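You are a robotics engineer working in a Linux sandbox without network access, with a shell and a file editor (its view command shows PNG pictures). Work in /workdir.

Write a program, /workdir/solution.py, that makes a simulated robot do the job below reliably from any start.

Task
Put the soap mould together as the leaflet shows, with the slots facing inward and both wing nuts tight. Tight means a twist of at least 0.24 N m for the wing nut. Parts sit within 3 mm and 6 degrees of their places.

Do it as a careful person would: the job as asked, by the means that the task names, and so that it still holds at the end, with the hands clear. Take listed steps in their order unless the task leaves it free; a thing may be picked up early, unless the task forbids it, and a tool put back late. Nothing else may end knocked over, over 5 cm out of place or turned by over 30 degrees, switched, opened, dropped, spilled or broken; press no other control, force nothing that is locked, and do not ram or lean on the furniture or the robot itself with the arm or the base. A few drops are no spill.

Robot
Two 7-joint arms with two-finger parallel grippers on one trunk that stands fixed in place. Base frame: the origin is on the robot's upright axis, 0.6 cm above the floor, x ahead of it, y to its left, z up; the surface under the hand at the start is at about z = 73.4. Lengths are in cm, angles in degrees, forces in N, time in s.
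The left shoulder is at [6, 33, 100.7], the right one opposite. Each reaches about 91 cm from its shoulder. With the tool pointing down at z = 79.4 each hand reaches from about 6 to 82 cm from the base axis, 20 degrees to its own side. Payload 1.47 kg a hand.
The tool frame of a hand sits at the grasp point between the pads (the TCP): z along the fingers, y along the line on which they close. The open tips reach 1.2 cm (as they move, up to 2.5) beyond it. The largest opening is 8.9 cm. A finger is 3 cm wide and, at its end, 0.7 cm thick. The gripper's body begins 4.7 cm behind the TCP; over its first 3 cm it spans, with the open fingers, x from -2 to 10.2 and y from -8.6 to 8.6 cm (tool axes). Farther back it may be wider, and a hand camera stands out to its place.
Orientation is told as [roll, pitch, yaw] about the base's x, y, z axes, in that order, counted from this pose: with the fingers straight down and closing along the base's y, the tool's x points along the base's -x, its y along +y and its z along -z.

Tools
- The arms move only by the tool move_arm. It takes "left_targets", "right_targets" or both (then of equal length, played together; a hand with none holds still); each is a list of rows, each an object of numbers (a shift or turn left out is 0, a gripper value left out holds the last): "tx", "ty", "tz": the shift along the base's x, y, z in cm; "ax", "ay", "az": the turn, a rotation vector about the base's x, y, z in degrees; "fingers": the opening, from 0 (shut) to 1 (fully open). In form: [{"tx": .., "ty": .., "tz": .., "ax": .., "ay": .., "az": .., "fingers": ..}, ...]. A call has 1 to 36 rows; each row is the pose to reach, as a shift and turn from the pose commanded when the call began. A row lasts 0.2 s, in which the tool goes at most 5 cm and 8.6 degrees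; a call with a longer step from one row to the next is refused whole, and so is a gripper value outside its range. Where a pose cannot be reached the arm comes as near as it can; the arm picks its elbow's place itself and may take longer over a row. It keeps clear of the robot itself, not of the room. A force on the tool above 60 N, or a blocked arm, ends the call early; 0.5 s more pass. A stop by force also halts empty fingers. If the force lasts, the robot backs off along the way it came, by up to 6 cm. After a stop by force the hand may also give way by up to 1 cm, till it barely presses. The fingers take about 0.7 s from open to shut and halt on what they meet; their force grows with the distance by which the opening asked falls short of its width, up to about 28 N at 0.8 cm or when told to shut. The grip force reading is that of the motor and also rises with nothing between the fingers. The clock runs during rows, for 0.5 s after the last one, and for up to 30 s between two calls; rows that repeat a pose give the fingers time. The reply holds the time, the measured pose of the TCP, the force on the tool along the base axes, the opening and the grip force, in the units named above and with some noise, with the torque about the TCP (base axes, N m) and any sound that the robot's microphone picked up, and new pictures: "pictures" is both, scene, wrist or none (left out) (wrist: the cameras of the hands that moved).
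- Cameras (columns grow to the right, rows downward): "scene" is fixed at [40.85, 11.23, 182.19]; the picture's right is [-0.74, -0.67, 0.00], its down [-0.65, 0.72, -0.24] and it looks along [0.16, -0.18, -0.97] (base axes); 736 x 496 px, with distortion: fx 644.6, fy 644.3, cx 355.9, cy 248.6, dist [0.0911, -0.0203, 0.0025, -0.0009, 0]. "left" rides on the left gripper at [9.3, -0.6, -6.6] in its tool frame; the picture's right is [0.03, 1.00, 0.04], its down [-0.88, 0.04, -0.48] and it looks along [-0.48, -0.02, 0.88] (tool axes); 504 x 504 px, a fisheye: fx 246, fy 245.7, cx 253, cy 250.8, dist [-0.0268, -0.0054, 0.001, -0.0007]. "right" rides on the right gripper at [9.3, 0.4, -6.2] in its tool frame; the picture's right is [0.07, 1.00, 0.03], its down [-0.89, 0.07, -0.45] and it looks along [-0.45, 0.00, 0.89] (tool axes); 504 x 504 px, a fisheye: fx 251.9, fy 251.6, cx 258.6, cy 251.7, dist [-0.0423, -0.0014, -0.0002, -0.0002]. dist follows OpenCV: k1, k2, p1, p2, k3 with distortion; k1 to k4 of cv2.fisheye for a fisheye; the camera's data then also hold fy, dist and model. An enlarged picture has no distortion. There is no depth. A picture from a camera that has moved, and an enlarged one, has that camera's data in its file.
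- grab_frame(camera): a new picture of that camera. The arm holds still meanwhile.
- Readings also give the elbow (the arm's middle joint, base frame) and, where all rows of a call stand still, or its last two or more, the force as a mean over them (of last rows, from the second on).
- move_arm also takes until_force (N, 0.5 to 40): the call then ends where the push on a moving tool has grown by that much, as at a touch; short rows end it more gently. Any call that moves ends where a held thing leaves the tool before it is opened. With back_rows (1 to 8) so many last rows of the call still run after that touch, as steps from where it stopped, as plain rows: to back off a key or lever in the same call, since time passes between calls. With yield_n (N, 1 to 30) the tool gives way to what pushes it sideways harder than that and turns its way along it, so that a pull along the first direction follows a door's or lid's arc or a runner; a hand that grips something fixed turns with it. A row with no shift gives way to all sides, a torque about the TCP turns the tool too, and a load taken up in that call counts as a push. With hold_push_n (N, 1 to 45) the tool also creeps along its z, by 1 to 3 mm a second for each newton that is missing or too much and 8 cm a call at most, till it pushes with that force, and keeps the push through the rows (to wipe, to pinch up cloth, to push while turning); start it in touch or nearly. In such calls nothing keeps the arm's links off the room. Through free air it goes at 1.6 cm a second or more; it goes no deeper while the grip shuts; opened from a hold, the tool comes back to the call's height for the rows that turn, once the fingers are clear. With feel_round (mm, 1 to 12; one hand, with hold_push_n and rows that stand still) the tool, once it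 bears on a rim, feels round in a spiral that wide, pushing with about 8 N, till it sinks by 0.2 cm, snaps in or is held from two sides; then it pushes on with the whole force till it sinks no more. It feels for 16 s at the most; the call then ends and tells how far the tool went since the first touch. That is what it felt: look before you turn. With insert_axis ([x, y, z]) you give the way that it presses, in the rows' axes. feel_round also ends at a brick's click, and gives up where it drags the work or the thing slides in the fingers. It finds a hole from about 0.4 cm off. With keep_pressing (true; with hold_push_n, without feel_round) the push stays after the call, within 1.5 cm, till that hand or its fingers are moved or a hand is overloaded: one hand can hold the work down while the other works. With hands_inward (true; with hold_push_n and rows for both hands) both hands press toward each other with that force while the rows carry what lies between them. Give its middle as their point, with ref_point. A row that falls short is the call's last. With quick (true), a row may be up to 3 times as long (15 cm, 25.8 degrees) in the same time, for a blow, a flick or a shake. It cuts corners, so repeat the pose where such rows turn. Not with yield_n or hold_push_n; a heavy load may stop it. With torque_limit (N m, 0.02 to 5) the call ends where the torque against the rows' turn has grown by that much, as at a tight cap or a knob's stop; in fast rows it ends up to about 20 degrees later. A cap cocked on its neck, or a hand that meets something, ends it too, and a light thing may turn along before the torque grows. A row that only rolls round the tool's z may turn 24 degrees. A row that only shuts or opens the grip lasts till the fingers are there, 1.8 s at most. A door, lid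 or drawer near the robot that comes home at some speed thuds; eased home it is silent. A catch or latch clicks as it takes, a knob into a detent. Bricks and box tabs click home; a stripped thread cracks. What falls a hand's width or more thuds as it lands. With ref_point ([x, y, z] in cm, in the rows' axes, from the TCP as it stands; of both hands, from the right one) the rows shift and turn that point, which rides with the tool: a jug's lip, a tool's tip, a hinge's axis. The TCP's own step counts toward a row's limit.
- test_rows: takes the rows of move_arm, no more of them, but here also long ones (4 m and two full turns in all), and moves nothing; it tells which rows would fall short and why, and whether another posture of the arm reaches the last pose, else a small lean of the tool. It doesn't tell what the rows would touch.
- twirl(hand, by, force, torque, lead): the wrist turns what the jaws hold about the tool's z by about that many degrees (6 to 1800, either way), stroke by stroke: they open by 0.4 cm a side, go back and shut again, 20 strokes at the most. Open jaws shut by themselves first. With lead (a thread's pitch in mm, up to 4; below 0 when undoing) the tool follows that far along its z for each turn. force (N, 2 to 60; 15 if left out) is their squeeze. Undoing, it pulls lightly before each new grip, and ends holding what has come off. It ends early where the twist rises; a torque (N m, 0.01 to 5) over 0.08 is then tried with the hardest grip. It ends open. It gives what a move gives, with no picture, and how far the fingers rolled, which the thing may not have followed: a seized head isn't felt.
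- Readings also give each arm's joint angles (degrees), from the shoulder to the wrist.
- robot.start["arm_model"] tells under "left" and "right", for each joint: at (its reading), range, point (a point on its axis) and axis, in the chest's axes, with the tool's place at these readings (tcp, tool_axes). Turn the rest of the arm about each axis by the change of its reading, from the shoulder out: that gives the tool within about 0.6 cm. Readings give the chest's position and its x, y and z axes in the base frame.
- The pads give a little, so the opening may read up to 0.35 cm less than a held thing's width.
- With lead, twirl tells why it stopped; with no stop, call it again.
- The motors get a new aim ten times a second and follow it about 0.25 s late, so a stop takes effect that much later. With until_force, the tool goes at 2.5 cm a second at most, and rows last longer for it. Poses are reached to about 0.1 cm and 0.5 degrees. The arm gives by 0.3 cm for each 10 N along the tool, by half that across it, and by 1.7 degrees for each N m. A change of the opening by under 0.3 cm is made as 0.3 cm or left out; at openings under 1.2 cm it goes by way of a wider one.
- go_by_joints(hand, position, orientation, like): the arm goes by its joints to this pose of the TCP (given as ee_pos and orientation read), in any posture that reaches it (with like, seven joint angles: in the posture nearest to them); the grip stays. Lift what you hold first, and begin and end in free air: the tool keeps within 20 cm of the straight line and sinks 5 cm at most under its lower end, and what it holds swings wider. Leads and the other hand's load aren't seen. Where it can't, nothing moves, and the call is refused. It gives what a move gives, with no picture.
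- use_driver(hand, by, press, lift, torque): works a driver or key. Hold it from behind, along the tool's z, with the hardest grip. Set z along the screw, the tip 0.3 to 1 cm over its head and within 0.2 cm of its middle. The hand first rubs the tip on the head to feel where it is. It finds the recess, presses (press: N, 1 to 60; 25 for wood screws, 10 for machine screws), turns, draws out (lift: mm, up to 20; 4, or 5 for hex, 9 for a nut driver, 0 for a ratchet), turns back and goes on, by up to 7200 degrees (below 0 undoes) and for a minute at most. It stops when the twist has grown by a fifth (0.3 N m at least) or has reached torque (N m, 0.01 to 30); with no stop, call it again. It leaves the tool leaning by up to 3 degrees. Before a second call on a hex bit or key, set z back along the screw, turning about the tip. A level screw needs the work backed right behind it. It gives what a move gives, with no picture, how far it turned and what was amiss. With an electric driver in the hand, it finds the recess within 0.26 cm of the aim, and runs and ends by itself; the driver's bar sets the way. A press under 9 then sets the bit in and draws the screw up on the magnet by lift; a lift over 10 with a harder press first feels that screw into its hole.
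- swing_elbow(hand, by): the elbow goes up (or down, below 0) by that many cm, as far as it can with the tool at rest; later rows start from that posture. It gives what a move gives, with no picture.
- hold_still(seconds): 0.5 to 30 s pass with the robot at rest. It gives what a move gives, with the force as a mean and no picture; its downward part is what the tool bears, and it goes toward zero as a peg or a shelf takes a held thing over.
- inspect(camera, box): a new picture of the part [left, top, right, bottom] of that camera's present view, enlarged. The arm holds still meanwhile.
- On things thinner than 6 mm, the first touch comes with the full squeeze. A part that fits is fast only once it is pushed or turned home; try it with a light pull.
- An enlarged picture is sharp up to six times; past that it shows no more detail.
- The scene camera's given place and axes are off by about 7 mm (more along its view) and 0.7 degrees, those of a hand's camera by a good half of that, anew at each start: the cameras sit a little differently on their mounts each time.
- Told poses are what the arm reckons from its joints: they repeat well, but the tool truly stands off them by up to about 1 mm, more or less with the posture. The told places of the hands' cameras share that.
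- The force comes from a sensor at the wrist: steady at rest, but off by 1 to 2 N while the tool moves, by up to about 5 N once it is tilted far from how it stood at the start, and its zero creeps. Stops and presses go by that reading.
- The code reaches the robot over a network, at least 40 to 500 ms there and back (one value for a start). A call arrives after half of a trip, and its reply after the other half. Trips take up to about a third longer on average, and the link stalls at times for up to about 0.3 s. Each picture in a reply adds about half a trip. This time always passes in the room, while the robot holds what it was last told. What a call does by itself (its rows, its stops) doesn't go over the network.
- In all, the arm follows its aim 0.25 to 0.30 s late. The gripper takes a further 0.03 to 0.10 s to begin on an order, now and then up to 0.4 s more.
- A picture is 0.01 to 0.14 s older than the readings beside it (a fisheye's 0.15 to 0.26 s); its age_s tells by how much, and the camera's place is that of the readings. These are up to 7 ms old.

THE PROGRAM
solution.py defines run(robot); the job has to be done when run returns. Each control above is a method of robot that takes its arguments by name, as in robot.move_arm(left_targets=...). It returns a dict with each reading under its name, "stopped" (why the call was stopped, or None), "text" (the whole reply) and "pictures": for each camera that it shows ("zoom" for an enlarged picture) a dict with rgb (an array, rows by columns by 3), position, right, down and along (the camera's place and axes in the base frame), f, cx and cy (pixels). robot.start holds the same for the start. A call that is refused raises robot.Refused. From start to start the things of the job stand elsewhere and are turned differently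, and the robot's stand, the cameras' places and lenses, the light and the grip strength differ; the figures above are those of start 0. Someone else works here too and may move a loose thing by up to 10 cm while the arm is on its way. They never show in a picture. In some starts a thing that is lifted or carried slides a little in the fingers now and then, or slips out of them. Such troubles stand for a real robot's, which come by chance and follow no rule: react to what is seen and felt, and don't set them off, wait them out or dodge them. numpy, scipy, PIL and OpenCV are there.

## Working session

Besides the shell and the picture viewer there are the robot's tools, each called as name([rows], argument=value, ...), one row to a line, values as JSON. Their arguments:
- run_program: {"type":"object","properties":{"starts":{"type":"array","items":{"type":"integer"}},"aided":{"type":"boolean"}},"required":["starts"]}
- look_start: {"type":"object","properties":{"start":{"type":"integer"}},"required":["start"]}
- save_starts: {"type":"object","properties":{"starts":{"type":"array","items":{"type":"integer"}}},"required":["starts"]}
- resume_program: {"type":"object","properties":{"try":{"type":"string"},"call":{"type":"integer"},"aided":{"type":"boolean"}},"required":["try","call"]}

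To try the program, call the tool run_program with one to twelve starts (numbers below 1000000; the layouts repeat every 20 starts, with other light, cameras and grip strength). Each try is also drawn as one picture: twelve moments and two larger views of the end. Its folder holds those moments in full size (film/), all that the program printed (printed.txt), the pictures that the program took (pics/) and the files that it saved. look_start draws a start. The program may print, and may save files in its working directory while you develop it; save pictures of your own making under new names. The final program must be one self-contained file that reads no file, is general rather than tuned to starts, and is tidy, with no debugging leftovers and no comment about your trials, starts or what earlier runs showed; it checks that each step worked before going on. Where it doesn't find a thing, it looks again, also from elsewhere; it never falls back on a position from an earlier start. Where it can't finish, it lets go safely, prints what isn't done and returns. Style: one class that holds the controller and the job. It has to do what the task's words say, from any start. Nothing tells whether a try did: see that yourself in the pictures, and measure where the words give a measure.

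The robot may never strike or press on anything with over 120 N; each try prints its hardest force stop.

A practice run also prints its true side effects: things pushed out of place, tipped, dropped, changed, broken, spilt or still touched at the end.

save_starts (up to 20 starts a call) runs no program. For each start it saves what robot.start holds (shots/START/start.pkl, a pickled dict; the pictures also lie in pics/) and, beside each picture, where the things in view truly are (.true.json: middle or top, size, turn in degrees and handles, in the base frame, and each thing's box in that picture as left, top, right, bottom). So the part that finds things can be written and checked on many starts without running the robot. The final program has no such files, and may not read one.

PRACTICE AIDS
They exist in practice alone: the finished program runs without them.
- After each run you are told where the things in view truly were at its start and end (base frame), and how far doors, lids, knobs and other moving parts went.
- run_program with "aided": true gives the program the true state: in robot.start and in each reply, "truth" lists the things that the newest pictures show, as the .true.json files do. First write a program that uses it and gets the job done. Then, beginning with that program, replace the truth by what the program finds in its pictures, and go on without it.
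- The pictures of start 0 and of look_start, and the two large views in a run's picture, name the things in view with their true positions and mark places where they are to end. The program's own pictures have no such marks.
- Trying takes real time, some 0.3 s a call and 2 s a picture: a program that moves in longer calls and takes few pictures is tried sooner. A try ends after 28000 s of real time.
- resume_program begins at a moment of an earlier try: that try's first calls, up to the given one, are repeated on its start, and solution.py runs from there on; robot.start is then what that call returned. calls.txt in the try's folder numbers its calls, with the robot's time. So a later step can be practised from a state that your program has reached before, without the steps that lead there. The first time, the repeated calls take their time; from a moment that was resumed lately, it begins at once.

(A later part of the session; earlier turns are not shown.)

```bash
cd /workdir && cat src/d_arm.py src/e_motion.py
```

```text
# ---------------------------------------------------------------- the arm

FULL_OPENING, PAD_HALF = 8.87, 1.5
UPPER_ARM, FOREARM, FOREARM_DIP, WRIST_OFFSET, HAND_LENGTH, LINK_RADIUS = 29.8, 35.1, 12.75, 7.6, 24.7, 6.0
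STRETCH, ROLL_RANGE = 64.2, 166.0


def tip_of(opening):
    """How far the fingertips reach beyond the TCP."""
    return np.sqrt(5.5 ** 2 - (opening / 2 - 0.9) ** 2) - 3.0


def gripper(tool, opening):
    """The two fingers, the palm and the cuff with the camera."""
    finger = pose((0, opening / 2, tip_of(opening)))
    return [make_thing("finger", tool @ finger), make_thing("finger", tool @ pose(rotation=turn(Z, 180)) @ finger),
            make_thing("palm", tool), make_thing("cuff", tool)]


def pointing(position, yaw, lean=np.zeros(3)):
    """A tool pose: fingers down, turned about the vertical, then leaned by a level rotation vector."""
    return pose(position, turn(lean) @ turn(Z, yaw) @ DOWN)


def yaw_and_lean(tool):
    lean = swing(-Z, tool[:3, 2])
    return heading(-turn(-lean) @ tool[:3, 0]), lean


def posture(shoulder, tool):
    """About how the arm stands, elbow up, for a tool pose."""
    fingers = tool[:3, 2]
    wrist = flange = tool[:3, 3] - HAND_LENGTH * fingers
    for _ in range(4):
        reach = wrist - shoulder
        stretch, side = norm(reach), unit(np.array([-reach[1], reach[0], 0]))
        bend = np.degrees(np.arccos(min(1, (FOREARM ** 2 + stretch ** 2 - UPPER_ARM ** 2) / (2 * FOREARM * stretch))))
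        forearm = turn(side, bend + FOREARM_DIP) @ reach / stretch
        offset = unit(forearm - (forearm @ fingers) * fingers)
        wrist = flange - WRIST_OFFSET * offset
    elbow = wrist - FOREARM * turn(side, -FOREARM_DIP) @ forearm
    return Record(stretch=norm(wrist - shoulder), links=np.linspace(wrist, elbow, 6), flex=angle(forearm, fingers),
                  roll=heading(offset @ tool[:3, :3]), outward=np.array([side[1], -side[0], 0]))


def limbs(shoulder, tool, opening):
    """The gripper and the forearm."""
    wrist, *_, elbow = posture(shoulder, tool).links
    return gripper(tool, opening) + [make_thing("forearm", pose(wrist, turn(swing(Z, elbow - wrist))))]


def in_reach(stand):
    return 22 < stand.stretch < STRETCH + 0.1 and 12 < stand.flex < 150 and abs(stand.roll) < ROLL_RANGE


def drawn_in(shoulder, tool):
    """The tool pose, brought toward the shoulder as far as it is out of reach."""
    for _ in range(4):
        stand = posture(shoulder, tool)
        if stand.stretch <= STRETCH:
            break
        tool = shifted(tool, -1.1 * (stand.stretch - STRETCH) * stand.outward)
    return tool


def line(start, end, step=4.0, swivel=7.0):
    """Poses along the straight way to a pose, without the first."""
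    distance, degrees = gap(start, end)
    count = int(max(distance / step, degrees / swivel)) + 1
    return [between(start, end, k / count) for k in range(1, count + 1)]


def arc(start, end, laps, bow):
    """Poses along a way that bows out by a vector and turns the short way round, or by so many laps more."""
    (yaw, lean), (last_yaw, last_lean) = yaw_and_lean(start), yaw_and_lean(end)
    sweep, shift = wrapped(last_yaw - yaw) + 360 * laps, end[:3, 3] - start[:3, 3]
    count = int(max((norm(shift) + 4 * norm(bow)) / 4.0, np.hypot(sweep, norm(last_lean - lean)) / 6.5)) + 1
    shares = np.cumsum(np.r_[0.3, 0.7, np.ones(count - 1), 0.7, 0.3]) / (count + 1)
    return [pointing(start[:3, 3] + s * shift + 4 * s * (1 - s) * bow, yaw + s * sweep, lean + s * (last_lean - lean))
            for s in shares]


def rows_for(start, tools):
    """The rows of move_arm for as many of these poses as fit into one call."""
    steps = np.array([np.r_[tool[:3, 3] - start[:3, 3], rotvec(tool[:3, :3] @ start[:3, :3].T)] for tool in tools[:36]])
    jumps = np.flatnonzero(norm(np.diff(steps[:, 3:], axis=0)) > 30)
    return [dict(zip(("tx", "ty", "tz", "ax", "ay", "az"), step))
            for step in steps[:jumps[0] + 1 if len(jumps) else None].tolist()]


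# ---------------------------------------------------------------- grasps and seats

# Ways to hold each part, the best first: the axis that the fingers close along, the width there,
# how far below the point held the pads reach, how far the hand may lean, and the points to hold.
HOLDS = {
    "board": [(Y, 1.2, 1.2, 60, [(x, 0, z) for z in (4.7, 1.2) for x in (0, -2.5, 2.5, -4.5, 4.5)]),
              (Z, BOARD_HEIGHT, 0.5, 20, [(x, 0, BOARD_HEIGHT / 2) for x in (-2.9, 2.9, -4.5, 4.5)])],
    "end board": [(X, 1.0, 0.7, 60, [(0, y, z) for z in (4.35, 0.65, 2.5) for y in (0, -2.15, 2.15)]),
                  (Y, 6.2, 0.6, 60, [(0, 0, z) for z in (2.5, 4.0, 1.0)]),
                  (Z, 5.0, 0.6, 30, [(0, y, 2.5) for y in (0, -2, 2)])],
    "divider": [(X, 0.3, 0.7, 60, [(0, 0, 6.0), (0, 0, 0.8)] + [(0, y, z) for z in (0.8, 2.5, 4.2) for y in both(2.3)]),
                (Y, 6.2, 0.6, 0, [(0, 0, z) for z in (2.5, 1.2, 3.8)]),
                (Z, 6.8, 0.6, 0, [(0, 0, 3.4)])],
    "yoke": [(X, 2.2, 0.5, 60, [(0, y, 1.9) for y in (0, -1, 1)] + [(0, y, 0.7) for y in both(4.5)]),
             (Z, YOKE_HEIGHT, 0.7, 40, [(0, y, YOKE_HEIGHT / 2) for y in both(4.5)])],
    "wing nut": [(X, 3.74, 1.1, 60, [(0, 0, 1.7)]), (Y, 1.55, 0.3, 20, [(0, 0, 0.5)]), (Z, 2.15, 0.6, 10, [(0, 0, 1.08)])],
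}
# Each part's seats in the base's axes, in the leaflet's order, and the height over them at which it enters.
SEATS = {
    "board": [pose((0, s * GROOVE_Y, GROOVE_FLOOR), turn(Z, 90 + 90 * s)) for s in (-1, 1)],
    "end board": [pose((x, 0, BASE_TOP)) for x in both(END_X)],
    "divider": [pose((x, 0, BASE_TOP)) for x in (0, *both(DIVIDER_X))],
    "yoke": [pose((x, 0, BOARD_TOP - YOKE_FEET)) for x in both(STUD_X)],
    "wing nut": [pose((x, 0, BOARD_TOP - YOKE_FEET + YOKE_HEIGHT)) for x in both(STUD_X)],
}
PLATES = ("end board", "divider")
ENTRY = {"board": 0.8, "end board": 5.1, "divider": 5.1, "yoke": 2.7, "wing nut": 1.3}
DEEP_ENOUGH = {"board": 0.3, "end board": 0.8, "divider": 0.8, "yoke": 0.5, "wing nut": 0.85}
SPINS = {"board": (0,), "end board": (0, 180), "divider": (0, 180), "yoke": (0, 180), "wing nut": range(0, 360, 30)}

# The ways in which a loose part can rest on the table, with the turn after which it looks the same.
RESTS = {
    "board": [(np.eye(3), 180), (turn(X, 90), 180), (turn(X, -90), 180)],
    "end board": [(np.eye(3), 180), (turn(Y, 90), 180), (turn(X, 90), 180)],
    "divider": [(np.eye(3), 180), (turn(Y, 90), 360)],
    "yoke": [(np.eye(3), 180), (turn(Y, 90), 360), (turn(Y, 180), 180)],
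    "wing nut": [(turn(X, 90), 360), (turn(X, 118), 360), (np.eye(3), 180)],
}


def likeliest_way_up(seen, before):
    """Boards look the same upside down: the step, if any, to the likelier of a sighted one's two poses."""
    likelihood = 2 * seen.frame[2, 2] + seen.frame[:3, 0] @ before.frame[:3, 0]
    flipped = seen.kind in ("board", "end board") and likelihood < 0
    return pose(seen.shape.high[2] * seen.scale * Z, turn(Y, 180)) if flipped else pose()


def tilts_of(kind):
    """Rotations, evenly spread, for all the ways in which a part can be propped up that look different."""
    if kind == "board":
        return [turn(Y, pitch) @ turn(X, roll) for pitch in range(0, 26, 5) for roll in range(-90, 90, 18)]
    spiral = np.arange(80) + 0.5
    xs = spiral / len(spiral)
    ups = np.c_[xs, np.sqrt(1 - xs ** 2) * np.cos(2.4 * spiral), np.sqrt(1 - xs ** 2) * np.sin(2.4 * spiral)]
    return [turn(swing(up, Z)) for up in np.r_[np.eye(3), ups] if kind != "end board" or up[2] >= 0]


def grasps(part, table, twists=(0,)):
    """Tool poses that take the part where it lies. A twisted one turns the part as the fingers close."""
    for way, (axis, width, bite, most, points) in enumerate(HOLDS[part.kind]):
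        slant = abs(part.frame[2, :3] @ axis)
        if slant > 0.8:
            continue
        for (rank, point), twist, side, lean in product(enumerate(points), twists, (1, -1), range(-most, most + 1, 10)):
            anchor = outward(part, point)
            spin = pose(anchor, turn(Z, twist)) @ pose(-anchor)
            closing = side * spin[:3, :3] @ part.frame[:3, :3] @ axis
            up = unit(Z - closing[2] * closing)
            if reaches(part, np.array([anchor + 2.6 * up]), 0):
                continue
            fingers = turn(closing, lean) @ -up
            across = np.cross(closing, fingers)
            edge = across if across @ up >= 0 else -across
            below = min(bite, max(anchor[2] - table - 0.22, 0.7 * (anchor[2] - table)))
            slope = max(np.tan(np.radians(abs(lean))), 1e-6)
            chord = min(below / slope, 2 * PAD_HALF * np.hypot(1, slope) - below * slope) - below * slope
            tip = anchor - below * up - chord / 2 * unit(edge - (edge @ up) * up) + PAD_HALF * edge
            tool = pose(tip - tip_of(width * part.scale) * fingers, np.c_[across, closing, fingers])
            yield Record(tool=tool, grip=inverse(tool) @ spin @ part.frame, width=width * part.scale, axis=side * axis,
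                         opening=min(FULL_OPENING, width + 1.6 + 0.1 * abs(twist)), point=np.array(point),
                         back=up @ tool[:3, :3], way=way,
                         cost=0.6 * way + 0.15 * ((rank + 1) // 2) + (lean / 35) ** 2 + abs(twist) / 25 + 2 * slant ** 2)


def backed(tool, grasp, distance):
    """The tool's pose so far back along the way by which it comes to a grasp."""
    return tool @ pose(distance * grasp.back)


def go_together(one, other):
    """Whether two hands can have these grasps of a part at the same time."""
    hands = [gripper(inverse(grasp.grip), grasp.opening) for grasp in (one, other)]
    return not any(touches(a, b, 1.0 if a.kind == b.kind == "finger" else 2.5) for a, b in product(*hands))


def meetings(giving, taking, side, table):
    """Poses of a part in free air before the robot at which two hands, the giver from that side, have these grips."""
    first, second = inverse(giving), inverse(taking)
    across = carry(first, -HAND_LENGTH * Z) - carry(second, -HAND_LENGTH * Z)
    squared = pose(rotation=turn(swing(across, side * Y))) @ pose(-(first[:3, 3] + second[:3, 3]) / 2)
    return [pose((x, 0, table + 24), turn(X, bank) @ turn(Y, spin)) @ squared
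            for x, bank, spin in product((42, 50), (0, -20, 20), range(0, 360, 15))]


def pinched(part, grasp, tool):
    """A part's pose in the tool's axes once the pads have squared and centred it."""
    grip = inverse(tool) @ part.frame
    point = carry(grip, grasp.point * part.scale)
    rotation = turn(swing(grip[:3, :3] @ grasp.axis, Y)) @ grip[:3, :3]
    return pose(point * [1, 0, 1] - rotation @ grasp.point * part.scale, rotation)


def strain(stand):
    """A cost for postures near the ends of the arm's range."""
    return (max(0, stand.stretch - 56) / 8) ** 2 + (max(0, abs(stand.roll) - 130) / 30) ** 2 + (max(0, 35 - stand.flex) / 15) ** 2


# ---------------------------------------------------------------- the job

TABLE_GUESS, SURVEY_HEIGHT = 73.4, 34.0
HOVER, RETREAT, CARRY_HEIGHT = 4.0, 10.0, 12.0
SURE, CERTAIN = 0.35, 0.52

# How far things may be off, as shifts along and turns about three axes.
UNPLACED = (1, 1, 0.7, 1, 1, 3)
RESTING = (1, 1, 0.08, 0.5, 0.5, 8)
STEADY = (0.3, 0.3, 0.05, 0.15, 0.15, 1)
SLOTTED = (0.08, 0.08, 0.03, 0.7, 0.7, 0.7)
PROPPED = (1, 1, 1, 12, 12, 12)
SEATED = (0.2, 0.2, 0.4, 3, 3, 5)
SPINNING = (0.05, 0.05, 0.1, 1, 1, 15)
FIXED = (0.001,) * 6
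FELT = (1, 1, 0.005, 0.3, 0.3, 3)
GRIPPED = (0.5, 0.1, 0.5, 0.7, 8, 0.7)
TWISTS = (0, -15, 15, -30, 30, -45, 45)
PARKED_JOINTS = [-33, -33, 0, 129, 0, 84, 0]
SURVEY_SPOTS = ((42, 42), (72, 42), (72, 14), (42, 14))
VIEWPOINTS = ((125, 12), (0, -5), (-125, 12), (-70, 5), (70, 5), (160, 25))

# A nut is turned by the flats of its wings, with the fingertips so high over its foot. Twists are in N m.
FORK_HEIGHT, FORK_OPENING, CLEAR_OF_WINGS, PITCH = 1.5, 1.0, 4.8, 0.1
SEATED_TWIST, FINAL_TWIST, HALF_TURN = 0.08, 0.38, 179.9

# A step that went wrong but can be tried again.
Mishap = InterruptedError


def expect(condition, trouble):
    if not condition:
        raise Mishap(trouble)


class MouldJob:
    """Drives the two arms and builds the mould."""

    def __init__(self, robot):
        self.robot, self.reading = robot, robot.start
        self.left, self.right = self.arms = [self.describe_arm("left", 1), self.describe_arm("right", -1)]
        self.table, self.scale = TABLE_GUESS, 1.0
        self.things, self.screens, self.survey = [], [], []
        self.base, self.tight = None, 0

    # ------------------------------------------------------------ moving

    def describe_arm(self, name, side):
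        arm = Record(name=name, side=side, mount=np.zeros(6), blue=np.zeros(2), load=None, parked=False, trust=3)
        picture = self.reading["pictures"][name]
        arm.shoulder = np.add(self.reading["chest position"], self.reading["arm_model"][name]["point"][0])
        arm.aim, arm.lens = self.tool(arm), make_lens(picture)
        arm.camera = inverse(arm.aim) @ camera_pose(picture)
        return arm

    def read(self, arm, name):
        return np.array(self.reading[f"{arm.name}_{name}"], float)

    def other(self, arm):
        return self.right if arm is self.left else self.left

    def opening(self, arm):
        return float(self.read(arm, "opening"))

    def tool(self, arm):
        """The measured pose of an arm's TCP."""
        rotation = Rotation.from_euler("xyz", self.read(arm, "orientation"), degrees=True).as_matrix()
        return pose(self.read(arm, "ee_pos"), rotation @ DOWN)

    def note(self, reply):
        self.reading = {**self.reading, **reply}
        for arm in self.arms:
            if arm.load:
                arm.load.frame = self.tool(arm) @ arm.grip
        return reply

    def play(self, arm, tools, opening=None, **options):
        """Moves through the poses and tells whether the arm got to the last one.

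        Rows count from the commanded pose, which is tracked in arm.aim and kept true by the readings.
        """
        arm.parked = False
        while tools:
            rows = rows_for(arm.aim, tools)
            if opening is not None:
                rows[0]["fingers"] = float(np.clip(opening / FULL_OPENING, 0, 1))
            reply = self.note(self.robot.move_arm(**{f"{arm.name}_targets": rows}, **options))
            aim, tools = tools[len(rows) - 1], tools[len(rows):]
            distance, degrees = gap(aim, self.tool(arm))
            arrived = not reply["stopped"] and distance < 0.8 and degrees < 3
            arm.aim, arm.trust = (aim, arm.trust) if arrived else (self.tool(arm), 1)
            self.check_grip(arm)
            if not arrived:
                return False
        if norm(self.read(arm, "force")) < 5:
            arm.trust = min(arm.trust + 1, 8)
            arm.aim = between(arm.aim, self.tool(arm), 1 / arm.trust)
        return True

    def check_grip(self, arm):
        if arm.load and self.opening(arm) < max(0.45 * arm.width, arm.width - 0.5):
            self.settle(arm)
            arm.width = self.opening(arm)
            if arm.width < 0.13:
                arm.load = None
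            raise Mishap("it twisted in the fingers" if arm.load else "it slipped out of the fingers")

    def slide(self, arm, end, step=2.0, opening=None, **options):
        """Moves along a straight line, and waits for the arm to settle."""
        return self.play(arm, line(arm.aim, end, step) + [end], opening, **options)

    def roll(self, arm, degrees, step=22.5, **options):
        """Turns the tool about its own z, clockwise as seen from the wrist."""
        turns = np.linspace(0, degrees, int(np.ceil(abs(degrees) / step)) + 1)[1:]
        return self.play(arm, [arm.aim @ pose(rotation=turn(Z, each)) for each in turns], **options)

    def settle(self, arm):
        """Waits till the arm stands still, and returns the pose of its TCP."""
        for _ in range(4):
            before = self.tool(arm)
            self.note(self.robot.hold_still(seconds=0.5))
            distance, degrees = gap(before, self.tool(arm))
            if distance < 0.03 and degrees < 0.16:
                break
        return self.tool(arm)

    def set_fingers(self, arm, opening):
        self.play(arm, [arm.aim], opening)
        return self.opening(arm)

    def obstacles(self, *left_out):
        return without(self.things + self.screens, *left_out)

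    def body(self, arm):
        return limbs(arm.shoulder, self.tool(arm), self.opening(arm))

    def movers(self, tool, opening, load):
        return gripper(tool, opening) + ([moved(load, tool @ load.frame)] if load else [])

    def blocked(self, arm, tool, opening, obstacles, margin, load=None):
        """Whether the arm at this pose, or a thing in its hand given in the tool's axes, would touch anything."""
        links = posture(arm.shoulder, tool).links
        if links[:, 2].min() < self.table + LINK_RADIUS + 1 or any(reaches(o, links, LINK_RADIUS + 1) for o in obstacles):
            return True
        for mover, extra in zip(self.movers(tool, opening, load), (0, 0, 0.4, 0.8, 0)):
            if corners([mover])[:, 2].min() < self.table + min(margin, 0.3) + extra - 0.1:
                return True
            if any(touches(mover, other, margin + extra) for other in obstacles):
                return True
        return False

    def route(self, arm, start, end, opening, obstacles, load=None):
        """Poses of a free way between two tool poses, or None: one list up and over all the parts, and one down."""
        home = unit((arm.shoulder - end[:3, 3]) * [1, 0, 0])
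        lowest = max(tool[2, 3] + max(0, self.table + CARRY_HEIGHT - corners(self.movers(tool, opening, load))[:, 2].min())
                     for tool in (start, end))
        for rise, bow, laps in product((0, 2, 5, 9, 14, 20), (0, 8, 18), (0, 1, -1)):
            level = lowest + rise
            first, last = (drawn_in(arm.shoulder, shifted(tool, (level - tool[2, 3]) * Z)) for tool in (start, end))
            over = [drawn_in(arm.shoulder, tool) for tool in arc(first, last, laps, bow * home)]
            stands = [posture(arm.shoulder, tool) for tool in [first] + over]
            rolls = np.array([stand.roll for stand in stands])
            if (np.abs(np.diff(rolls)).max() > 30 or np.abs(rolls).max() > max(ROLL_RANGE, abs(rolls[0]) + 1)
                    or not all(22 < stand.stretch and 12 < stand.flex < 150 for stand in stands)):
                continue
            probes = [(tool, 1.8) for tool in over[2:-3]]
            probes += [(tool, 0.4) for tool in line(start, first, 1.5)[1:] + line(end, last, 1.5)[:-1]]
            order = np.argsort(np.arange(len(probes)) * 0.618 % 1)
            if not any(self.blocked(arm, probes[k][0], opening, obstacles, probes[k][1], load) for k in order):
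                return line(start, first, 3.0) + over, line(last, end, 0.5)
        return None

    def held(self, arm):
        """What the arm holds, in the tool's axes."""
        return moved(arm.load, arm.grip) if arm.load else None

    def go(self, arm, end, opening=None):
        """Goes to a pose by a free way and tells whether it got there."""
        self.park(self.other(arm))
        return self.travel(arm, end, opening)

    def travel(self, arm, end, opening=None):
        widest = max(self.opening(arm), opening or 0)
        way = self.route(arm, arm.aim, end, widest, self.obstacles(arm.load) + self.body(self.other(arm)), self.held(arm))
        if way is None:
            return False
        over, down = way
        arrived = self.play(arm, over + over[-1:], opening)
        self.raise_elbow(arm)
        return arrived and (gap(over[-1], end)[0] < 0.01 or self.play(arm, down, until_force=8))

    def raise_elbow(self, arm):
        if abs(self.read(arm, "joint angles")[2]) > 12:
            try:
                self.note(self.robot.swing_elbow(hand=arm.name, by=30))
            except self.robot.Refused:
                pass

    def parking(self, arm):
        """A tool pose out of the other arm's way, from which the camera watches the mould once that is found."""
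        spot = (32, 50 * arm.side, self.table + SURVEY_HEIGHT)
        if self.base is None:
            return pointing(spot, heading(spot - arm.shoulder) + 180)
        ahead = unit((middle(self.base) - spot) * [1, 1, 0])
        return pointing(spot - 6 * Z, heading(ahead), 35 * np.cross(ahead, Z))

    def park(self, arm):
        if not arm.parked:
            arm.parked = self.travel(arm, self.parking(arm), None if arm.load else FULL_OPENING)

    def unfold(self, arm):
        """Parks the arm with its elbow straight up, the posture that all planning counts on."""
        end = self.parking(arm)
        self.slide(arm, shifted(arm.aim, (end[2, 3] + 2 - arm.aim[2, 3]) * Z), opening=FULL_OPENING)
        for _ in range(2):
            try:
                self.note(self.robot.go_by_joints(hand=arm.name, position=end[:3, 3].tolist(), like=PARKED_JOINTS,
                                                  orientation=[0, 0, float(yaw_and_lean(end)[0])]))
                arm.aim, arm.trust, arm.parked = self.tool(arm), 1, True
                return
            except self.robot.Refused:
                self.park(arm)

    # ------------------------------------------------------------ looking

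    def look(self, arm, *patches):
        """Views from where the arm stands: one enlarged on each set of points, or the whole picture for None."""
        tool = self.settle(arm)
        blinds = self.body(arm)[:3] + self.body(self.other(arm)) * (not self.other(arm).parked)
        stance, views = make_stance(tool @ arm.camera, arm, blinds), []
        for points in patches:
            if points is None:
                picture = self.note(self.robot.grab_frame(camera=arm.name))["pictures"][arm.name]
            else:
                box = box_round(arm.lens, eye_of(stance), points)
                picture = self.note(self.robot.inspect(camera=arm.name, box=box))["pictures"]["zoom"]
            stance.told = camera_pose(picture)
            views.append(make_view(picture, stance))
        return views

    def overlook(self, arm, spot, height, roll, tilt=0.0):
        """A tool pose so high over the table, with the camera facing a spot; roll 0 has the camera outermost."""
        spot = np.r_[spot[:2], self.table]
        yaw = heading(spot - arm.shoulder) + 180 + roll
        ahead = turn(Z, yaw) @ X
        tool = pointing((0, 0, height), yaw, tilt * np.cross(ahead, Z))
        eye = carry(tool, arm.camera[:3, 3])
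        return drawn_in(arm.shoulder, shifted(tool, spot - eye * [1, 1, 0] - ahead * eye[2] * np.tan(np.radians(max(0, 10 + tilt)))))

    def square(self, spot, half):
        return np.array([(spot[0] + dx, spot[1] + dy, self.table) for dx, dy in product(both(half), repeat=2)])

    def look_over_table(self, arm):
        for x, y in SURVEY_SPOTS:
            spot = (x, y * arm.side)
            if self.go(arm, self.overlook(arm, spot, SURVEY_HEIGHT - 2, 0, -20)):
                self.survey.append(Record(spot=spot, arm=arm, views=self.look(arm, None, self.square(spot, 18))))
        maps = [from_above(station.views[0], np.arange(32, 72), np.arange(-50, 50), self.table)
                for station in self.survey if station.arm is arm]
        if not maps:
            raise RuntimeError(f"the {arm.name} hand cannot look over the table")
        arm.blue[:] = np.percentile(np.vstack([blueness(tones[shown]) for tones, shown in maps]), 65, axis=0)
```

```bash
cd /workdir && cat src/f_find.py
```

```text
    # ------------------------------------------------------------ finding things

    def standing(self, kind, place=(0, 0, 0), scale=None):
        """A thing at a place, given at nominal size, over the point x = y = 0 of the table."""
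        scale = scale or self.scale
        return make_thing(kind, pose(np.multiply(place, scale) + self.table * Z), scale)

    def lying(self, kind, rotation):
        """A thing that rests, turned like this, on that point of the table."""
        points = shape_of(kind).corners @ rotation.T
        thing = self.standing(kind, -np.r_[(points.min(0) + points.max(0))[:2] / 2, points[:, 2].min()])
        return make_thing(kind, thing.frame @ pose(rotation=rotation), self.scale)

    def score(self, views, things, spread, doubt, frame=None, rescale=False):
        """Fits things that move as one, and tells from 0 to 1 how well the views bear them out."""
        support = fit(views, [group(things, spread, frame)], self.obstacles(), doubt, rescale=rescale)
        return support * solidity(views, things, self.obstacles()) ** 3

    def sighting(self, views, things, *how):
        """Copies of the things, fitted to the views, with their score."""
        copies = [moved(thing, thing.frame) for thing in things]
        return Record(things=copies, score=self.score(views, copies, *how))

    def sightings(self, views, things, spot, half, sweep, count=4, rescale=False):
        """Likely places of things that stand together, best first; the last view that shows enough is searched."""
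        area, spread = self.square(spot, 0.5 * (half + things[0].shape.radius)), UNPLACED if rescale else RESTING
        wide = [view for view in views if shows(view.lens, project(view.lens, eye_of(view.stance), area)).all()]
        found = [self.sighting(views, [moved(thing, frame @ thing.frame) for thing in things], spread, 0.3, None, rescale)
                 for frame in search((views[:1] + wide)[-1], things, spot, half, sweep, count)]
        found.sort(key=lambda each: -each.score)
        return [self.hopped(views, found[0], spread)] + found[1:]

    def hopped(self, views, found, spread):
        """A sighting of a big thing, or a better one close by: its repeating edges can catch a fit beside its place."""
        while found.things[0].shape.radius > 8 and 0.05 < found.score < CERTAIN:
            hops = [found.things[0].frame[:3, :3] @ hop * side for hop, side in product((1.1 * X, 2.3 * X, 1.1 * Y), both(1))]
            best = max((self.sighting(views, [moved(thing, shifted(thing.frame, hop)) for thing in found.things], spread, 0.3)
                        for hop in hops), key=lambda each: each.score)
            if best.score < found.score + 0.05:
                break
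            found = best
        return found

    def has_room(self, things, overlap=0.25):
        """Whether things could be where they are: over the table and not inside anything else."""
        return (cv2.pointPolygonTest(self.chart.edge, middle(things[0])[:2].tolist(), False) > 0
                and corners(things)[:, 2].min() > self.table - overlap - 0.2
                and not any(touches(thing, other, -overlap) or norm(middle(thing) - middle(other)) < 1 and thing.kind == other.kind
                            or reaches(other, outward(thing, filling_of(thing.kind)), 0.05 - overlap)
                            for thing in things for other in self.obstacles()))

    def chart_table(self):
        self.chart = chart_of([station.views[0] for station in self.survey], self.table)
        self.screens = [leaflet_on(self.chart, self.table)]

    def find_base(self):
        found = []
        for station in sorted(self.survey, key=lambda each: norm(np.subtract(each.spot, (40, 0)))):
            for scale in (0.94, 1.0):
                base = self.standing("base", scale=scale)
                found += self.sightings(station.views[:1], [base], station.spot, 22, 180, 3, rescale=True)
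            best = max(found, key=lambda each: each.score)
            if best.score > CERTAIN:
                break
        if not found or best.score < SURE:
            raise RuntimeError("the base is not in sight")
        self.base = best.things[0]
        self.things = [self.base]

    def feel_base(self):
        """Finds the height of the base's top with the fingertips."""
        top = outward(self.base, (0, 0, BASE_TOP))
        arm = min(self.arms, key=lambda arm: norm(top - arm.shoulder))
        tool = pointing(top + tip_of(0) * Z, heading(top - arm.shoulder) + 180)
        if not self.go(arm, shifted(tool, 3.5 * Z), 0) or self.slide(arm, shifted(tool, -3.5 * Z), 0.22, until_force=4):
            raise RuntimeError("the base cannot be felt where it is seen")
        self.base.frame = shifted(self.base.frame, (self.tool(arm)[2, 3] - tool[2, 3]) * Z)
        self.slide(arm, shifted(arm.aim, HOVER * Z))

    def calibrate(self):
        """Corrects both cameras' mounts and the things' size by views all round the base."""
        views, points = [], corners([self.base])
        along = inward(self.base, points)[:, 0]
        halves = [np.vstack([points[side * along > 0], middle(self.base)]) for side in (-1, 1)]
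        for arm in sorted(self.arms, key=lambda arm: arm.parked):
            own = [station.views[0] for station in self.survey if station.arm is arm]
            for height, roll, tilt in ((32, -125, 12), (17, -45, -12), (30, 40, -25), (17, 125, 8), (17, 0, 5)):
                if self.go(arm, self.overlook(arm, middle(self.base), height, roll, tilt), FULL_OPENING):
                    own += self.look(arm, *halves)
                    self.adjust(own, [arm], 0.6)
            views += own
        if self.adjust(views, self.arms, 0.3) < SURE:
            raise RuntimeError("the views of the base do not agree")
        self.table, self.scale = self.base.frame[2, 3], self.base.scale
        self.base.rest = pose(self.table * Z)

    def adjust(self, views, arms, doubt):
        cameras = [(arm.mount, MOUNT_SPREAD) for arm in arms] + [(each.slack, STANCE_SPREAD) for each in stances_of(views)]
        base = group([self.base], FELT, pose(outward(self.base, (0, 0, BASE_TOP))))
        return fit(views, [base], self.screens, doubt, cameras, rescale=True)

    def find_all(self, ways, count, zoomed):
        """Adds so many of a thing, or of a rack with its parts, as the survey shows them resting in any of these ways."""
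        found = [each for station, (things, sweep) in product(self.survey, ways)
                 for each in self.sightings(station.views[:1 + zoomed], things, station.spot, 18, sweep)]
        for each in sorted(found, key=lambda each: -each.score):
            if count and each.score > SURE and self.has_room(each.things):
                for rider in each.things[1:]:
                    rider.carrier, rider.home = each.things[0], inverse(each.things[0].frame) @ rider.frame
                self.things += each.things
                count -= 1
        return count == 0

    def take_stock(self):
        """Finds the base, the leaflet, the racks with their parts, the yokes and the nuts."""
        for arm in self.arms:
            self.unfold(arm)
        for arm in self.arms:
            self.look_over_table(arm)
        self.chart_table()
        self.find_base()
        self.feel_base()
        self.calibrate()
        self.chart_table()
        boards = [self.standing("board", (0, y, 0.8)) for y in both(2.8)]
        plates = ([self.standing("end board", (x, 0, 0.6)) for x in both(8)]
                  + [self.standing("divider", (x, 0, 0.6)) for x in (-4, 0, 4)])
        self.find_all([([self.standing("board rack")] + boards, 180)], 1, False)
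        for board in self.parts("board"):
            face_slots([view for station in self.survey for view in station.views], board, self.obstacles())
        self.find_all([([self.standing("plate rack")] + plates, 180)], 1, False)
        for kind in ("yoke", "wing nut"):
            self.find_all([([self.lying(kind, rotation)], sweep) for rotation, sweep in RESTS[kind]], 2, True)

    def parts(self, kind):
        return [thing for thing in self.things if thing.kind == kind]

    def family(self, carrier):
        """A rack or the base, with the parts that it carries."""
        return [carrier] + [thing for thing in self.things if thing.carrier is carrier]

    def near(self, thing, point, radius):
        """The part of a thing's outline that lies within a radius of a point."""
        points = outward(thing, thing.shape.skin)
        return np.vstack([points[norm(points - point) < radius], point])

    def level(self, things):
        """Gives the first thing its tilt and height at rest and the others their homes, undoing a close look's bias."""
        first, centre = things[0], middle(things[0])
        righting = turn(swing(first.frame[:3, :3] @ first.rest[2, :3], Z))
        first.frame = pose((*centre[:2], middle(moved(first, first.rest))[2]), righting) @ pose(-centre) @ first.frame
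        for rider in things[1:]:
            rider.frame = first.frame @ rider.home

    @contextmanager
    def missing(self, things):
        """For a while, things that are being looked for neither hide nor hinder anything."""
        self.things = without(self.things, *things)
        try:
            yield
        finally:
            self.things += things

    def adopt(self, things, found, least=SURE):
        """Moves things to the best of their sightings, if that is good enough."""
        best = max(found, key=lambda each: each.score, default=None)
        if best is None or best.score < least:
            return False
        for thing, copy in zip(things, best.things):
            thing.frame, thing.rest = (frame @ likeliest_way_up(copy, thing) for frame in (copy.frame, copy.rest))
        return True

    def resting(self, views, things, spot, half):
        """Sightings round a spot of things that rest together on the table."""
        first = things[0]
        if first.kind in RESTS:
            ways = [([self.lying(first.kind, rotation)], sweep) for rotation, sweep in RESTS[first.kind]]
        else:
            back = pose(rotation=turn(Z, -90)) @ pose((*-first.frame[:2, 3], 0))
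            ways = [([moved(thing, back @ thing.frame) for thing in things], 180)]
        return [each for models, sweep in ways for each in self.sightings(views, models, spot, half, sweep, 3)
                if each.score > 0.2 and self.has_room(each.things)]

    def propped(self, views, guesses):
        """Sightings of a part in any pose at all, from the first few guesses that differ and have room."""
        found, tried = [], []
        for guess in guesses:
            points = outward(guess, guess.shape.box)
            if len(tried) < 30 and all(norm(points - other).max() > 1.2 for other in tried) and self.has_room([guess], 0.7):
                tried.append(points)
                found.append(self.sighting(views, [guess], PROPPED, 0.45))
        found += [self.hopped(views, each, PROPPED) for each in sorted(found, key=lambda each: -each.score)[:2]]
        for each in found:
            each.things[0].rest = each.things[0].frame
        return [each for each in found if self.has_room(each.things)]

    def recognise(self, views, things, half):
        """Moves things that rest together to where the views show them, about where they were; tells if they do."""
        self.level(things)
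        with self.missing(things):
            found = [self.sighting(views, things, STEADY if things[1:] else RESTING, 0.4)]
            found[0].score += 0.03
            if found[0].score < CERTAIN:
                found += [self.hopped(views, found[0], RESTING)] + self.resting(views, things, middle(things[0]), half)
        return self.adopt(things, found)

    def views_round(self, spot, count):
        """Pairs of a whole and an enlarged view of a spot, from so many sides."""
        arm, pairs = min(self.arms, key=lambda arm: (arm.load is None, norm(arm.shoulder[:2] - spot[:2]))), []
        for roll, tilt in VIEWPOINTS:
            if len(pairs) < count and self.go(arm, self.overlook(arm, spot, 26, roll, tilt), None if arm.load else FULL_OPENING):
                pairs.append(self.look(arm, None, self.square(spot, 16)))
        return pairs

    def find_stray(self, part, pairs, spot):
        """Moves a loose part to where views from several sides show it, lying or propped up; tells if they do."""
        views = [pair[part.kind != "board"] for pair in pairs]
        with self.missing([part]):
            for thing in [thing for thing in self.things if thing.kind not in RESTS and norm(middle(thing) - spot) < 25]:
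                self.recognise([pair[0] for pair in pairs], self.family(thing), 6)
            found = self.resting(views, [part], spot, 15)
            if not any(each.score > CERTAIN for each in found):
                guesses = [each.things[0] for each in found]
                guesses += [moved(part, goal.frame) for goal in self.seat_goals(part.kind)]
                tilted = [self.lying(part.kind, rotation) for rotation in tilts_of(part.kind)]
                found += self.propped(views, guesses + search_in_space(views, tilted, self.things, spot, 12)[:600])
        return self.adopt([part], found)

    def find_again(self, thing):
        """Looks for a thing that is not where it was: first round there, then all over the table."""
        things = self.family(thing.carrier or thing)
        first, was = things[0], np.r_[middle(things[0])[:2], self.table]
        pairs = self.views_round(was, 3) if first.kind in RESTS else []
        if pairs and self.find_stray(first, pairs, was):
            return
        spots = [np.array([x, y * side, self.table]) for x, y in SURVEY_SPOTS for side in (-1, 1)]
        for spot in sorted([was] + spots, key=lambda spot: norm(spot - was)):
            with self.missing(things):
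                found = [each for pair in self.views_round(spot, 1) for each in self.resting(pair, things, spot, 20)]
            if self.adopt(things, found):
                return
        raise RuntimeError(f"a {thing.kind} is not in sight")

    def confirm(self, arm, part, point):
        """Looks at a resting part from close by and corrects its pose; tells whether it is there."""
        views, things = self.look(arm, None, self.near(part, point, 7)), self.family(part.carrier or part)
        if not self.recognise(views, things, 11):
            return False
        if part.kind == "board" and part.frame[2, 2] > 0.9:
            face_slots(views, part, self.obstacles())
        return part.carrier is None or self.score(views, [part], SLOTTED, 0.1) > SURE
```

```bash
cd /workdir && sed -n 1,270p src/g_work.py
```

```text
    # ------------------------------------------------------------ planning

    def seat_of(self, kind, seat):
        """Where a seat is now; a plate's or a yoke's seat follows the boards as they stand in their grooves."""
        frame = SEATS[kind][seat].copy()
        frame[:3, 3] *= self.scale
        boards = [thing for thing in self.family(self.base) if thing.kind == "board"]
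        if kind in PLATES and len(boards) == 2:
            a, b = (inward(self.base, outward(board, (0, 0, BOARD_HEIGHT))) * self.scale
                    for board in sorted(boards, key=lambda board: board.seat))
            frame = pose(frame[:3, 3] + (a + b) / 2 * [1, 1, 0], turn(Z, heading(b - a) - 90))
        return self.base.frame @ frame

    def seat_goals(self, kind):
        taken = [thing.seat for thing in self.family(self.base) if thing.kind == kind]
        lean, sweep = (8, 180) if kind == "wing nut" else (50, 0)
        return [Record(frame=self.seat_of(kind, seat) @ pose(rotation=turn(Z, spin)), seat=seat, spin=spin, cost=0,
                       hover=ENTRY[kind] + 1.3, leeway=3.2 if kind in PLATES else 0, lean=lean, sweep=sweep)
                for seat in range(len(SEATS[kind])) if seat not in taken for spin in SPINS[kind]]

    def free_spots(self, part, count):
        """Points of the bare table within easy reach, with room for the part round them."""
        clear, room = self.chart.room[::4, ::4], min(part.shape.radius, 6) + 3
        grid = np.stack(np.meshgrid(self.chart.xs, self.chart.ys, [self.table], indexing="ij"), -1)[::4, ::4, 0]
        spots, clear = grid[clear > room], clear[clear > room]
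        for thing in without(self.things, part):
            clear = np.minimum(clear, norm(spots[:, None, :2] - outward(thing, thing.shape.skin[::7])[:, :2]).min(1))
        reach = np.min([np.abs(norm(spots[:, :2] - arm.shoulder[:2]) - 50) / 10
                        + max(0, norm(goal.frame[:2, 3] - arm.shoulder[:2]) - 62) / 2
                        for arm in self.arms for goal in self.seat_goals(part.kind)], axis=0)
        costs = reach + norm(spots - middle(part)) / 40 - np.minimum(clear, 14) / 4
        chosen = []
        for k in np.argsort(costs):
            if clear[k] > room and len(chosen) < count and all(norm(spots[k] - spot) > 8 for spot in chosen):
                chosen.append(spots[k])
        return chosen

    def table_goals(self, part):
        """Goals on the bare table for a part that is to stand there; a nut rights itself from a small tilt."""
        tilts = {"wing nut": (0, -10, 10, -20, 20), "divider": ()}.get(part.kind, (0,))
        goals = []
        for (rank, spot), tilt in product(enumerate(self.free_spots(part, 4)), tilts):
            rest = pose(-(part.shape.corners * part.scale @ turn(X, tilt)[2]).min() * Z, turn(X, tilt))
            goals += [Record(frame=pose(spot, turn(Z, yaw)) @ rest, seat=None, cost=(tilt / 14) ** 2 + 0.2 * rank,
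                             hover=HOVER, leeway=0.3, lean=63, sweep=0) for yaw in range(0, 360, 30)]
        return goals

    def reachable(self, arm, *tools):
        """The strain of these tool poses; it is infinite if one is out of reach."""
        stands = [posture(arm.shoulder, tool) for tool in tools]
        return max(map(strain, stands)) if all(map(in_reach, stands)) else np.inf

    def shortfall(self, arm, tool, width, goal, obstacles):
        """How far over its goal a part has to be let go for the hand to stay clear; infinite if that is too far."""
        for short in np.arange(0, goal.leeway + 0.1, 0.3):
            if not self.blocked(arm, shifted(tool, short * Z), width + 0.7, obstacles, 0.08):
                return short
        return np.inf

    def takes(self, part, twists=(0,)):
        """The grasps of a part that an arm can reach, cheapest first."""
        takes = [Record(arm=arm, grasp=grasp, free=None, cost=grasp.cost + 0.1 * (arm.side * middle(part)[1] < 0)
                        + self.reachable(arm, grasp.tool, backed(grasp.tool, grasp, HOVER)))
                 for grasp, arm in product(grasps(part, self.table, twists), self.arms)]
        return sorted((take for take in takes if take.cost < np.inf), key=lambda take: take.cost)

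    def can_take(self, take, part):
        """Whether the hand has room for a grasp."""
        if take.free is None:
            grasp = take.grasp
            take.free = not (any(self.blocked(take.arm, backed(grasp.tool, grasp, rise), grasp.opening,
                                              self.obstacles(part), margin) for rise, margin in ((0, 0.2), (HOVER, 0.5)))
                             or any(touches(limb, part, 0.6) for limb in gripper(grasp.tool, grasp.width)[2:]))
        return take.free

    def delivery(self, take, goal, part):
        """The cost of bringing a part to a goal with a grasp; infinite if that can't be done."""
        tool = goal.frame @ inverse(take.grasp.grip)
        rolled = [tool @ pose(rotation=turn(Z, each)) for each in range(0, goal.sweep + 1, 20)]
        cost = self.reachable(take.arm, shifted(tool, goal.hover * Z), *rolled)
        if cost < np.inf:
            cost += 0.4 * self.shortfall(take.arm, tool, take.grasp.width, goal, self.obstacles(part))
        return cost

    def can_carry(self, take, part, frame):
        """Whether there is a way for the part from where it is taken to a pose."""
        grasp = take.grasp
        return self.route(take.arm, backed(grasp.tool, grasp, HOVER), frame @ inverse(grasp.grip), grasp.width,
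                          self.obstacles(part), moved(part, grasp.grip)) is not None

    def plan(self, part, goals, twists=(0,)):
        """The cheapest way for one hand to take the part and put it on one of the goals, or None."""
        options, frames = [], np.reshape([goal.frame for goal in goals], (-1, 4, 4))
        for take in self.takes(part, twists) if goals else []:
            tools = frames @ inverse(take.grasp.grip)
            leans = np.degrees(np.arccos(np.clip(-tools[:, 2, 2], -1, 1)))
            turned = np.abs(wrapped(heading(tools[:, :3, 1]) - heading(take.grasp.tool[:3, 1])))
            costs = take.cost + (leans / 35) ** 2 + turned / 500
            options += [(costs[k] + goal.cost, take, goal) for k, goal in enumerate(goals) if leans[k] < goal.lean]
        plans = []
        for cost, take, goal in sorted(options, key=lambda option: option[0]):
            if len(plans) > 5 or any(plan.cost < cost - 0.3 for plan in plans):
                break
            cost += self.delivery(take, goal, part) if self.can_take(take, part) else np.inf
            if cost < np.inf:
                plans.append(Record(takes=[take], goal=goal, cost=cost))
        return next((plan for plan in sorted(plans, key=lambda plan: plan.cost)
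                     if self.can_carry(plan.takes[0], part, shifted(plan.goal.frame, plan.goal.hover * Z))), None)

    def meeting(self, first, second, part):
        """A pose of the part at which it can pass from the first hand's grasp to the second's, or None."""
        def stations(frame):
            tools = [frame @ inverse(take.grasp.grip) for take in (first, second)]
            return [(take, tool, backed(tool, take.grasp, distance))
                    for take, tool, distance in zip((first, second), tools, (RETREAT, HOVER))]

        options = [(sum(self.reachable(take.arm, tool, back) + (angle(tool[:3, 2], -Z) / 50) ** 2
                        for take, tool, back in stations(frame)), frame)
                   for frame in meetings(first.grasp.grip, second.grasp.grip, first.arm.side, self.table)]
        for cost, frame in sorted(options, key=lambda option: option[0])[:4]:
            others = [limbs(take.arm.shoulder, tool, take.grasp.opening) for take, tool, _ in stations(frame)[::-1]]
            obstacles = self.obstacles(part) + [moved(part, frame)]
            if cost < np.inf and self.can_carry(first, part, frame) and all(
                    self.route(take.arm, self.parking(take.arm), back, FULL_OPENING, obstacles + other)
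                    for (take, _, back), other in zip(stations(frame), others)):
                return frame
        return None

    def plan_handover(self, part):
        """The cheapest way to a seat on which one hand takes the part and passes it to the other, or None."""
        firsts = list(islice((take for take in self.takes(part) if self.can_take(take, part)), 30))
        seconds = [(take.cost + self.delivery(take, goal, part), take, goal) for goal in self.seat_goals(part.kind)
                   for arm in self.arms for take in islice((take for take in self.takes(moved(part, goal.frame))
                                                            if take.arm is arm and take.grasp.way == 0), 30)]
        pairs = sorted(((first.cost + cost, first, second, goal) for first, (cost, second, goal) in product(firsts, seconds)
                        if cost < np.inf and first.arm is not second.arm), key=lambda pair: pair[0])
        for cost, first, second, goal in islice((pair for pair in pairs if go_together(pair[1].grasp, pair[2].grasp)), 40):
            frame = self.meeting(first, second, part)
            if frame is not None:
                return Record(takes=[first, second], meeting=frame, goal=goal, cost=cost)
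        return None

    def plan_clearing(self, part):
        """A way just to take a part out of an awkward place, or None."""
        return next((Record(takes=[take], goal=None) for take in self.takes(part) if self.can_take(take, part)), None)

    def choose(self, kind):
        """A loose part and the most direct plan for it; one that has strayed from its rack comes first."""
        loose = sorted((part for part in self.parts(kind) if part.seat is None), key=lambda part: middle(part)[0])
        planners = [lambda part: self.plan(part, self.seat_goals(kind)),
                    lambda part: self.plan(part, self.table_goals(part), TWISTS if kind == "wing nut" else (0,)),
                    lambda part: kind != "wing nut" and self.plan_handover(part),
                    self.plan_clearing]
        for racked, planner, part in product((False, True), planners, loose):
            plan = racked == bool(part.carrier) and planner(part)
            if plan:
                return part, plan
        raise RuntimeError(f"no {kind} can be taken")

    # ------------------------------------------------------------ taking and putting down

    def grasp(self, arm, part, grasp, tool):
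        """Closes the fingers on a part, coming from a little way back."""
        self.slide(arm, backed(tool, grasp, HOVER - 1))
        width = self.set_fingers(arm, 0) if self.slide(arm, tool, 0.4, until_force=6) else 0
        if not max(0.5 * grasp.width, grasp.width - 0.45) < width < grasp.width + 0.25:
            self.set_fingers(arm, grasp.opening)
            self.slide(arm, backed(tool, grasp, HOVER), 0.5)
            raise Mishap("the fingers missed it")
        arm.load, arm.grip, arm.width = part, pinched(part, grasp, self.tool(arm)), width
        part.carrier = part.seat = None

    def pick(self, part, take):
        """Takes the part and lifts it, unless a close look finds it somewhere else."""
        arm, grasp, planned = take.arm, take.grasp, part.frame
        expect(self.go(arm, backed(grasp.tool, grasp, HOVER), grasp.opening), "the hand did not get to it")
        expect(self.confirm(arm, part, outward(part, grasp.point)), "it is not where it was")
        tool = part.frame @ inverse(planned) @ grasp.tool
        distance, degrees = gap(tool, grasp.tool)
        if distance > 1 or degrees > 10:
            return False
        self.grasp(arm, part, grasp, tool)
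        self.slide(arm, backed(tool, grasp, HOVER), 0.5)
        return True

    def let_go(self, arm, play, away):
        arm.load = None
        self.set_fingers(arm, arm.width + play)
        self.slide(arm, shifted(arm.aim, away), 1.0)

    def see_load(self, arm, views):
        """Corrects the pose of the part in the hand, which may have slid and turned between the pads."""
        part, pads = arm.load, self.tool(arm) @ pose(1.5 * Z)
        frames = [part.frame] + [part.frame @ pose(rotation=turn(Z, 180))] * (part.kind == "board")
        slid = [pads @ pose((x, 0, z), turn(Y, tilt)) @ inverse(pads) @ part.frame
                for (x, z), tilt in product(((0, 0), (0, 1), (-1, 0.5), (1, 0.5)), (0, -8, 8, -22, 22))]
        with self.missing([part]):
            found = [self.sighting(views, [moved(part, frame)], GRIPPED, doubt, pads)
                     for frame, doubt in product(frames, (0.15, 0.5))]
            if not any(each.score > CERTAIN for each in found):
                found += [self.sighting(views, [moved(part, frame)], GRIPPED, 0.4, pads) for frame in slid]
        expect(self.adopt([part], found, SURE - 0.05), "it sits badly in the fingers")
        arm.grip = inverse(self.tool(arm)) @ part.frame

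    def look_at_load(self, arm, part):
        return self.look(arm, None, self.near(part, carry(self.tool(arm), 3 * Z), 9))

    def hand_over(self, part, plan):
        """Passes the part from the first hand of the plan to the second."""
        (giver, giving), (taker, taking) = ((take.arm, take.grasp) for take in plan.takes)
        expect(self.go(giver, plan.meeting @ inverse(giver.grip)), "there is no way to the other hand")
        self.see_load(giver, self.look_at_load(giver, part))
        ready = backed(part.frame @ inverse(taking.grip), taking, HOVER)
        expect(self.travel(taker, ready, taking.opening), "the other hand did not get to it")
        self.see_load(giver, self.look_at_load(giver, part) + self.look_at_load(taker, part))
        self.grasp(taker, part, taking, part.frame @ inverse(taking.grip))
        self.let_go(giver, 1.6, RETREAT * giver.aim[:3, :3] @ giving.back)

    def put_down(self, arm, goal):
        """Stands the part in the hand on the table."""
        part, tool = arm.load, goal.frame @ inverse(arm.grip)
        expect(self.go(arm, shifted(tool, HOVER * Z)), "there is no way to put it down")
        self.lower(arm, tool, 0, -0.2)
        self.let_go(arm, 1.7, HOVER * Z)
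        part.frame = part.rest = shifted(footprint(part.frame), self.table * Z)

    def set_aside(self, arm):
        """Lowers what the hand holds, however it sits there, onto the bare table and lets go of it."""
        while arm.load:
            with suppress(Mishap):
                height = arm.aim[2, 3] - corners([arm.load] + self.body(arm))[:, 2].min()
                for spot, spin in product(self.free_spots(arm.load, 12), (0, 60, -60, 120, -120, 180)):
                    tool = pose(spot + (height + 6) * Z, turn(Z, spin) @ arm.aim[:3, :3])
                    if self.reachable(arm, tool) < 1 and self.go(arm, tool):
                        break
                self.slide(arm, shifted(arm.aim, (self.table + height - 1 - arm.aim[2, 3]) * Z), 0.25, until_force=4)
                self.let_go(arm, 2.5, 8 * Z)

    # ------------------------------------------------------------ fitting parts

    def see_mould(self, arm, part, *patches):
        """Corrects the mould's pose and returns views of a part over it, by this hand and by the idle one."""
        views, family = self.look(arm, None, *patches), self.family(self.base)
        if not self.recognise(views, family, 11):
            return None
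        if part.kind in PLATES:
            fit(views, [group([thing], SLOTTED, thing.frame) for thing in family if thing.kind == "board"],
                self.obstacles(), 0.08)
        if self.other(arm).parked:
            around = np.vstack([patches[0] + offset for offset in product(both(2), both(2), (0, -5))])
            aside = self.look(self.other(arm), around)
            slack = [(aside[0].stance.slack, 3 * STANCE_SPREAD)]
            if fit(aside, [group(family, FIXED)], self.obstacles(), 0.3, slack) > SURE - 0.1:
                views += aside
        return views

    def seated_tool(self, arm, goal):
        """The tool's pose when the part in the hand is on its seat."""
        return self.seat_of(arm.load.kind, goal.seat) @ pose(rotation=turn(Z, goal.spin)) @ inverse(arm.grip)

    def line_up(self, arm, goal):
        """Brings the part in the hand right over its seat, by sight."""
        part = arm.load
        for _ in range(6):
            hover = shifted(self.seated_tool(arm, goal), goal.hover * self.base.frame[:3, 2])
            distance, degrees = gap(hover, self.tool(arm))
            (self.slide if distance < 1.5 and degrees < 8 else self.go)(arm, hover)
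            points = self.near(part, carry(self.tool(arm), 2 * Z), 9)
            foot = points[points[:, 2] < points[:, 2].min() + 0.5]
            under = np.vstack([foot + offset for offset in product(both(1), both(1), (0, -2))])
```

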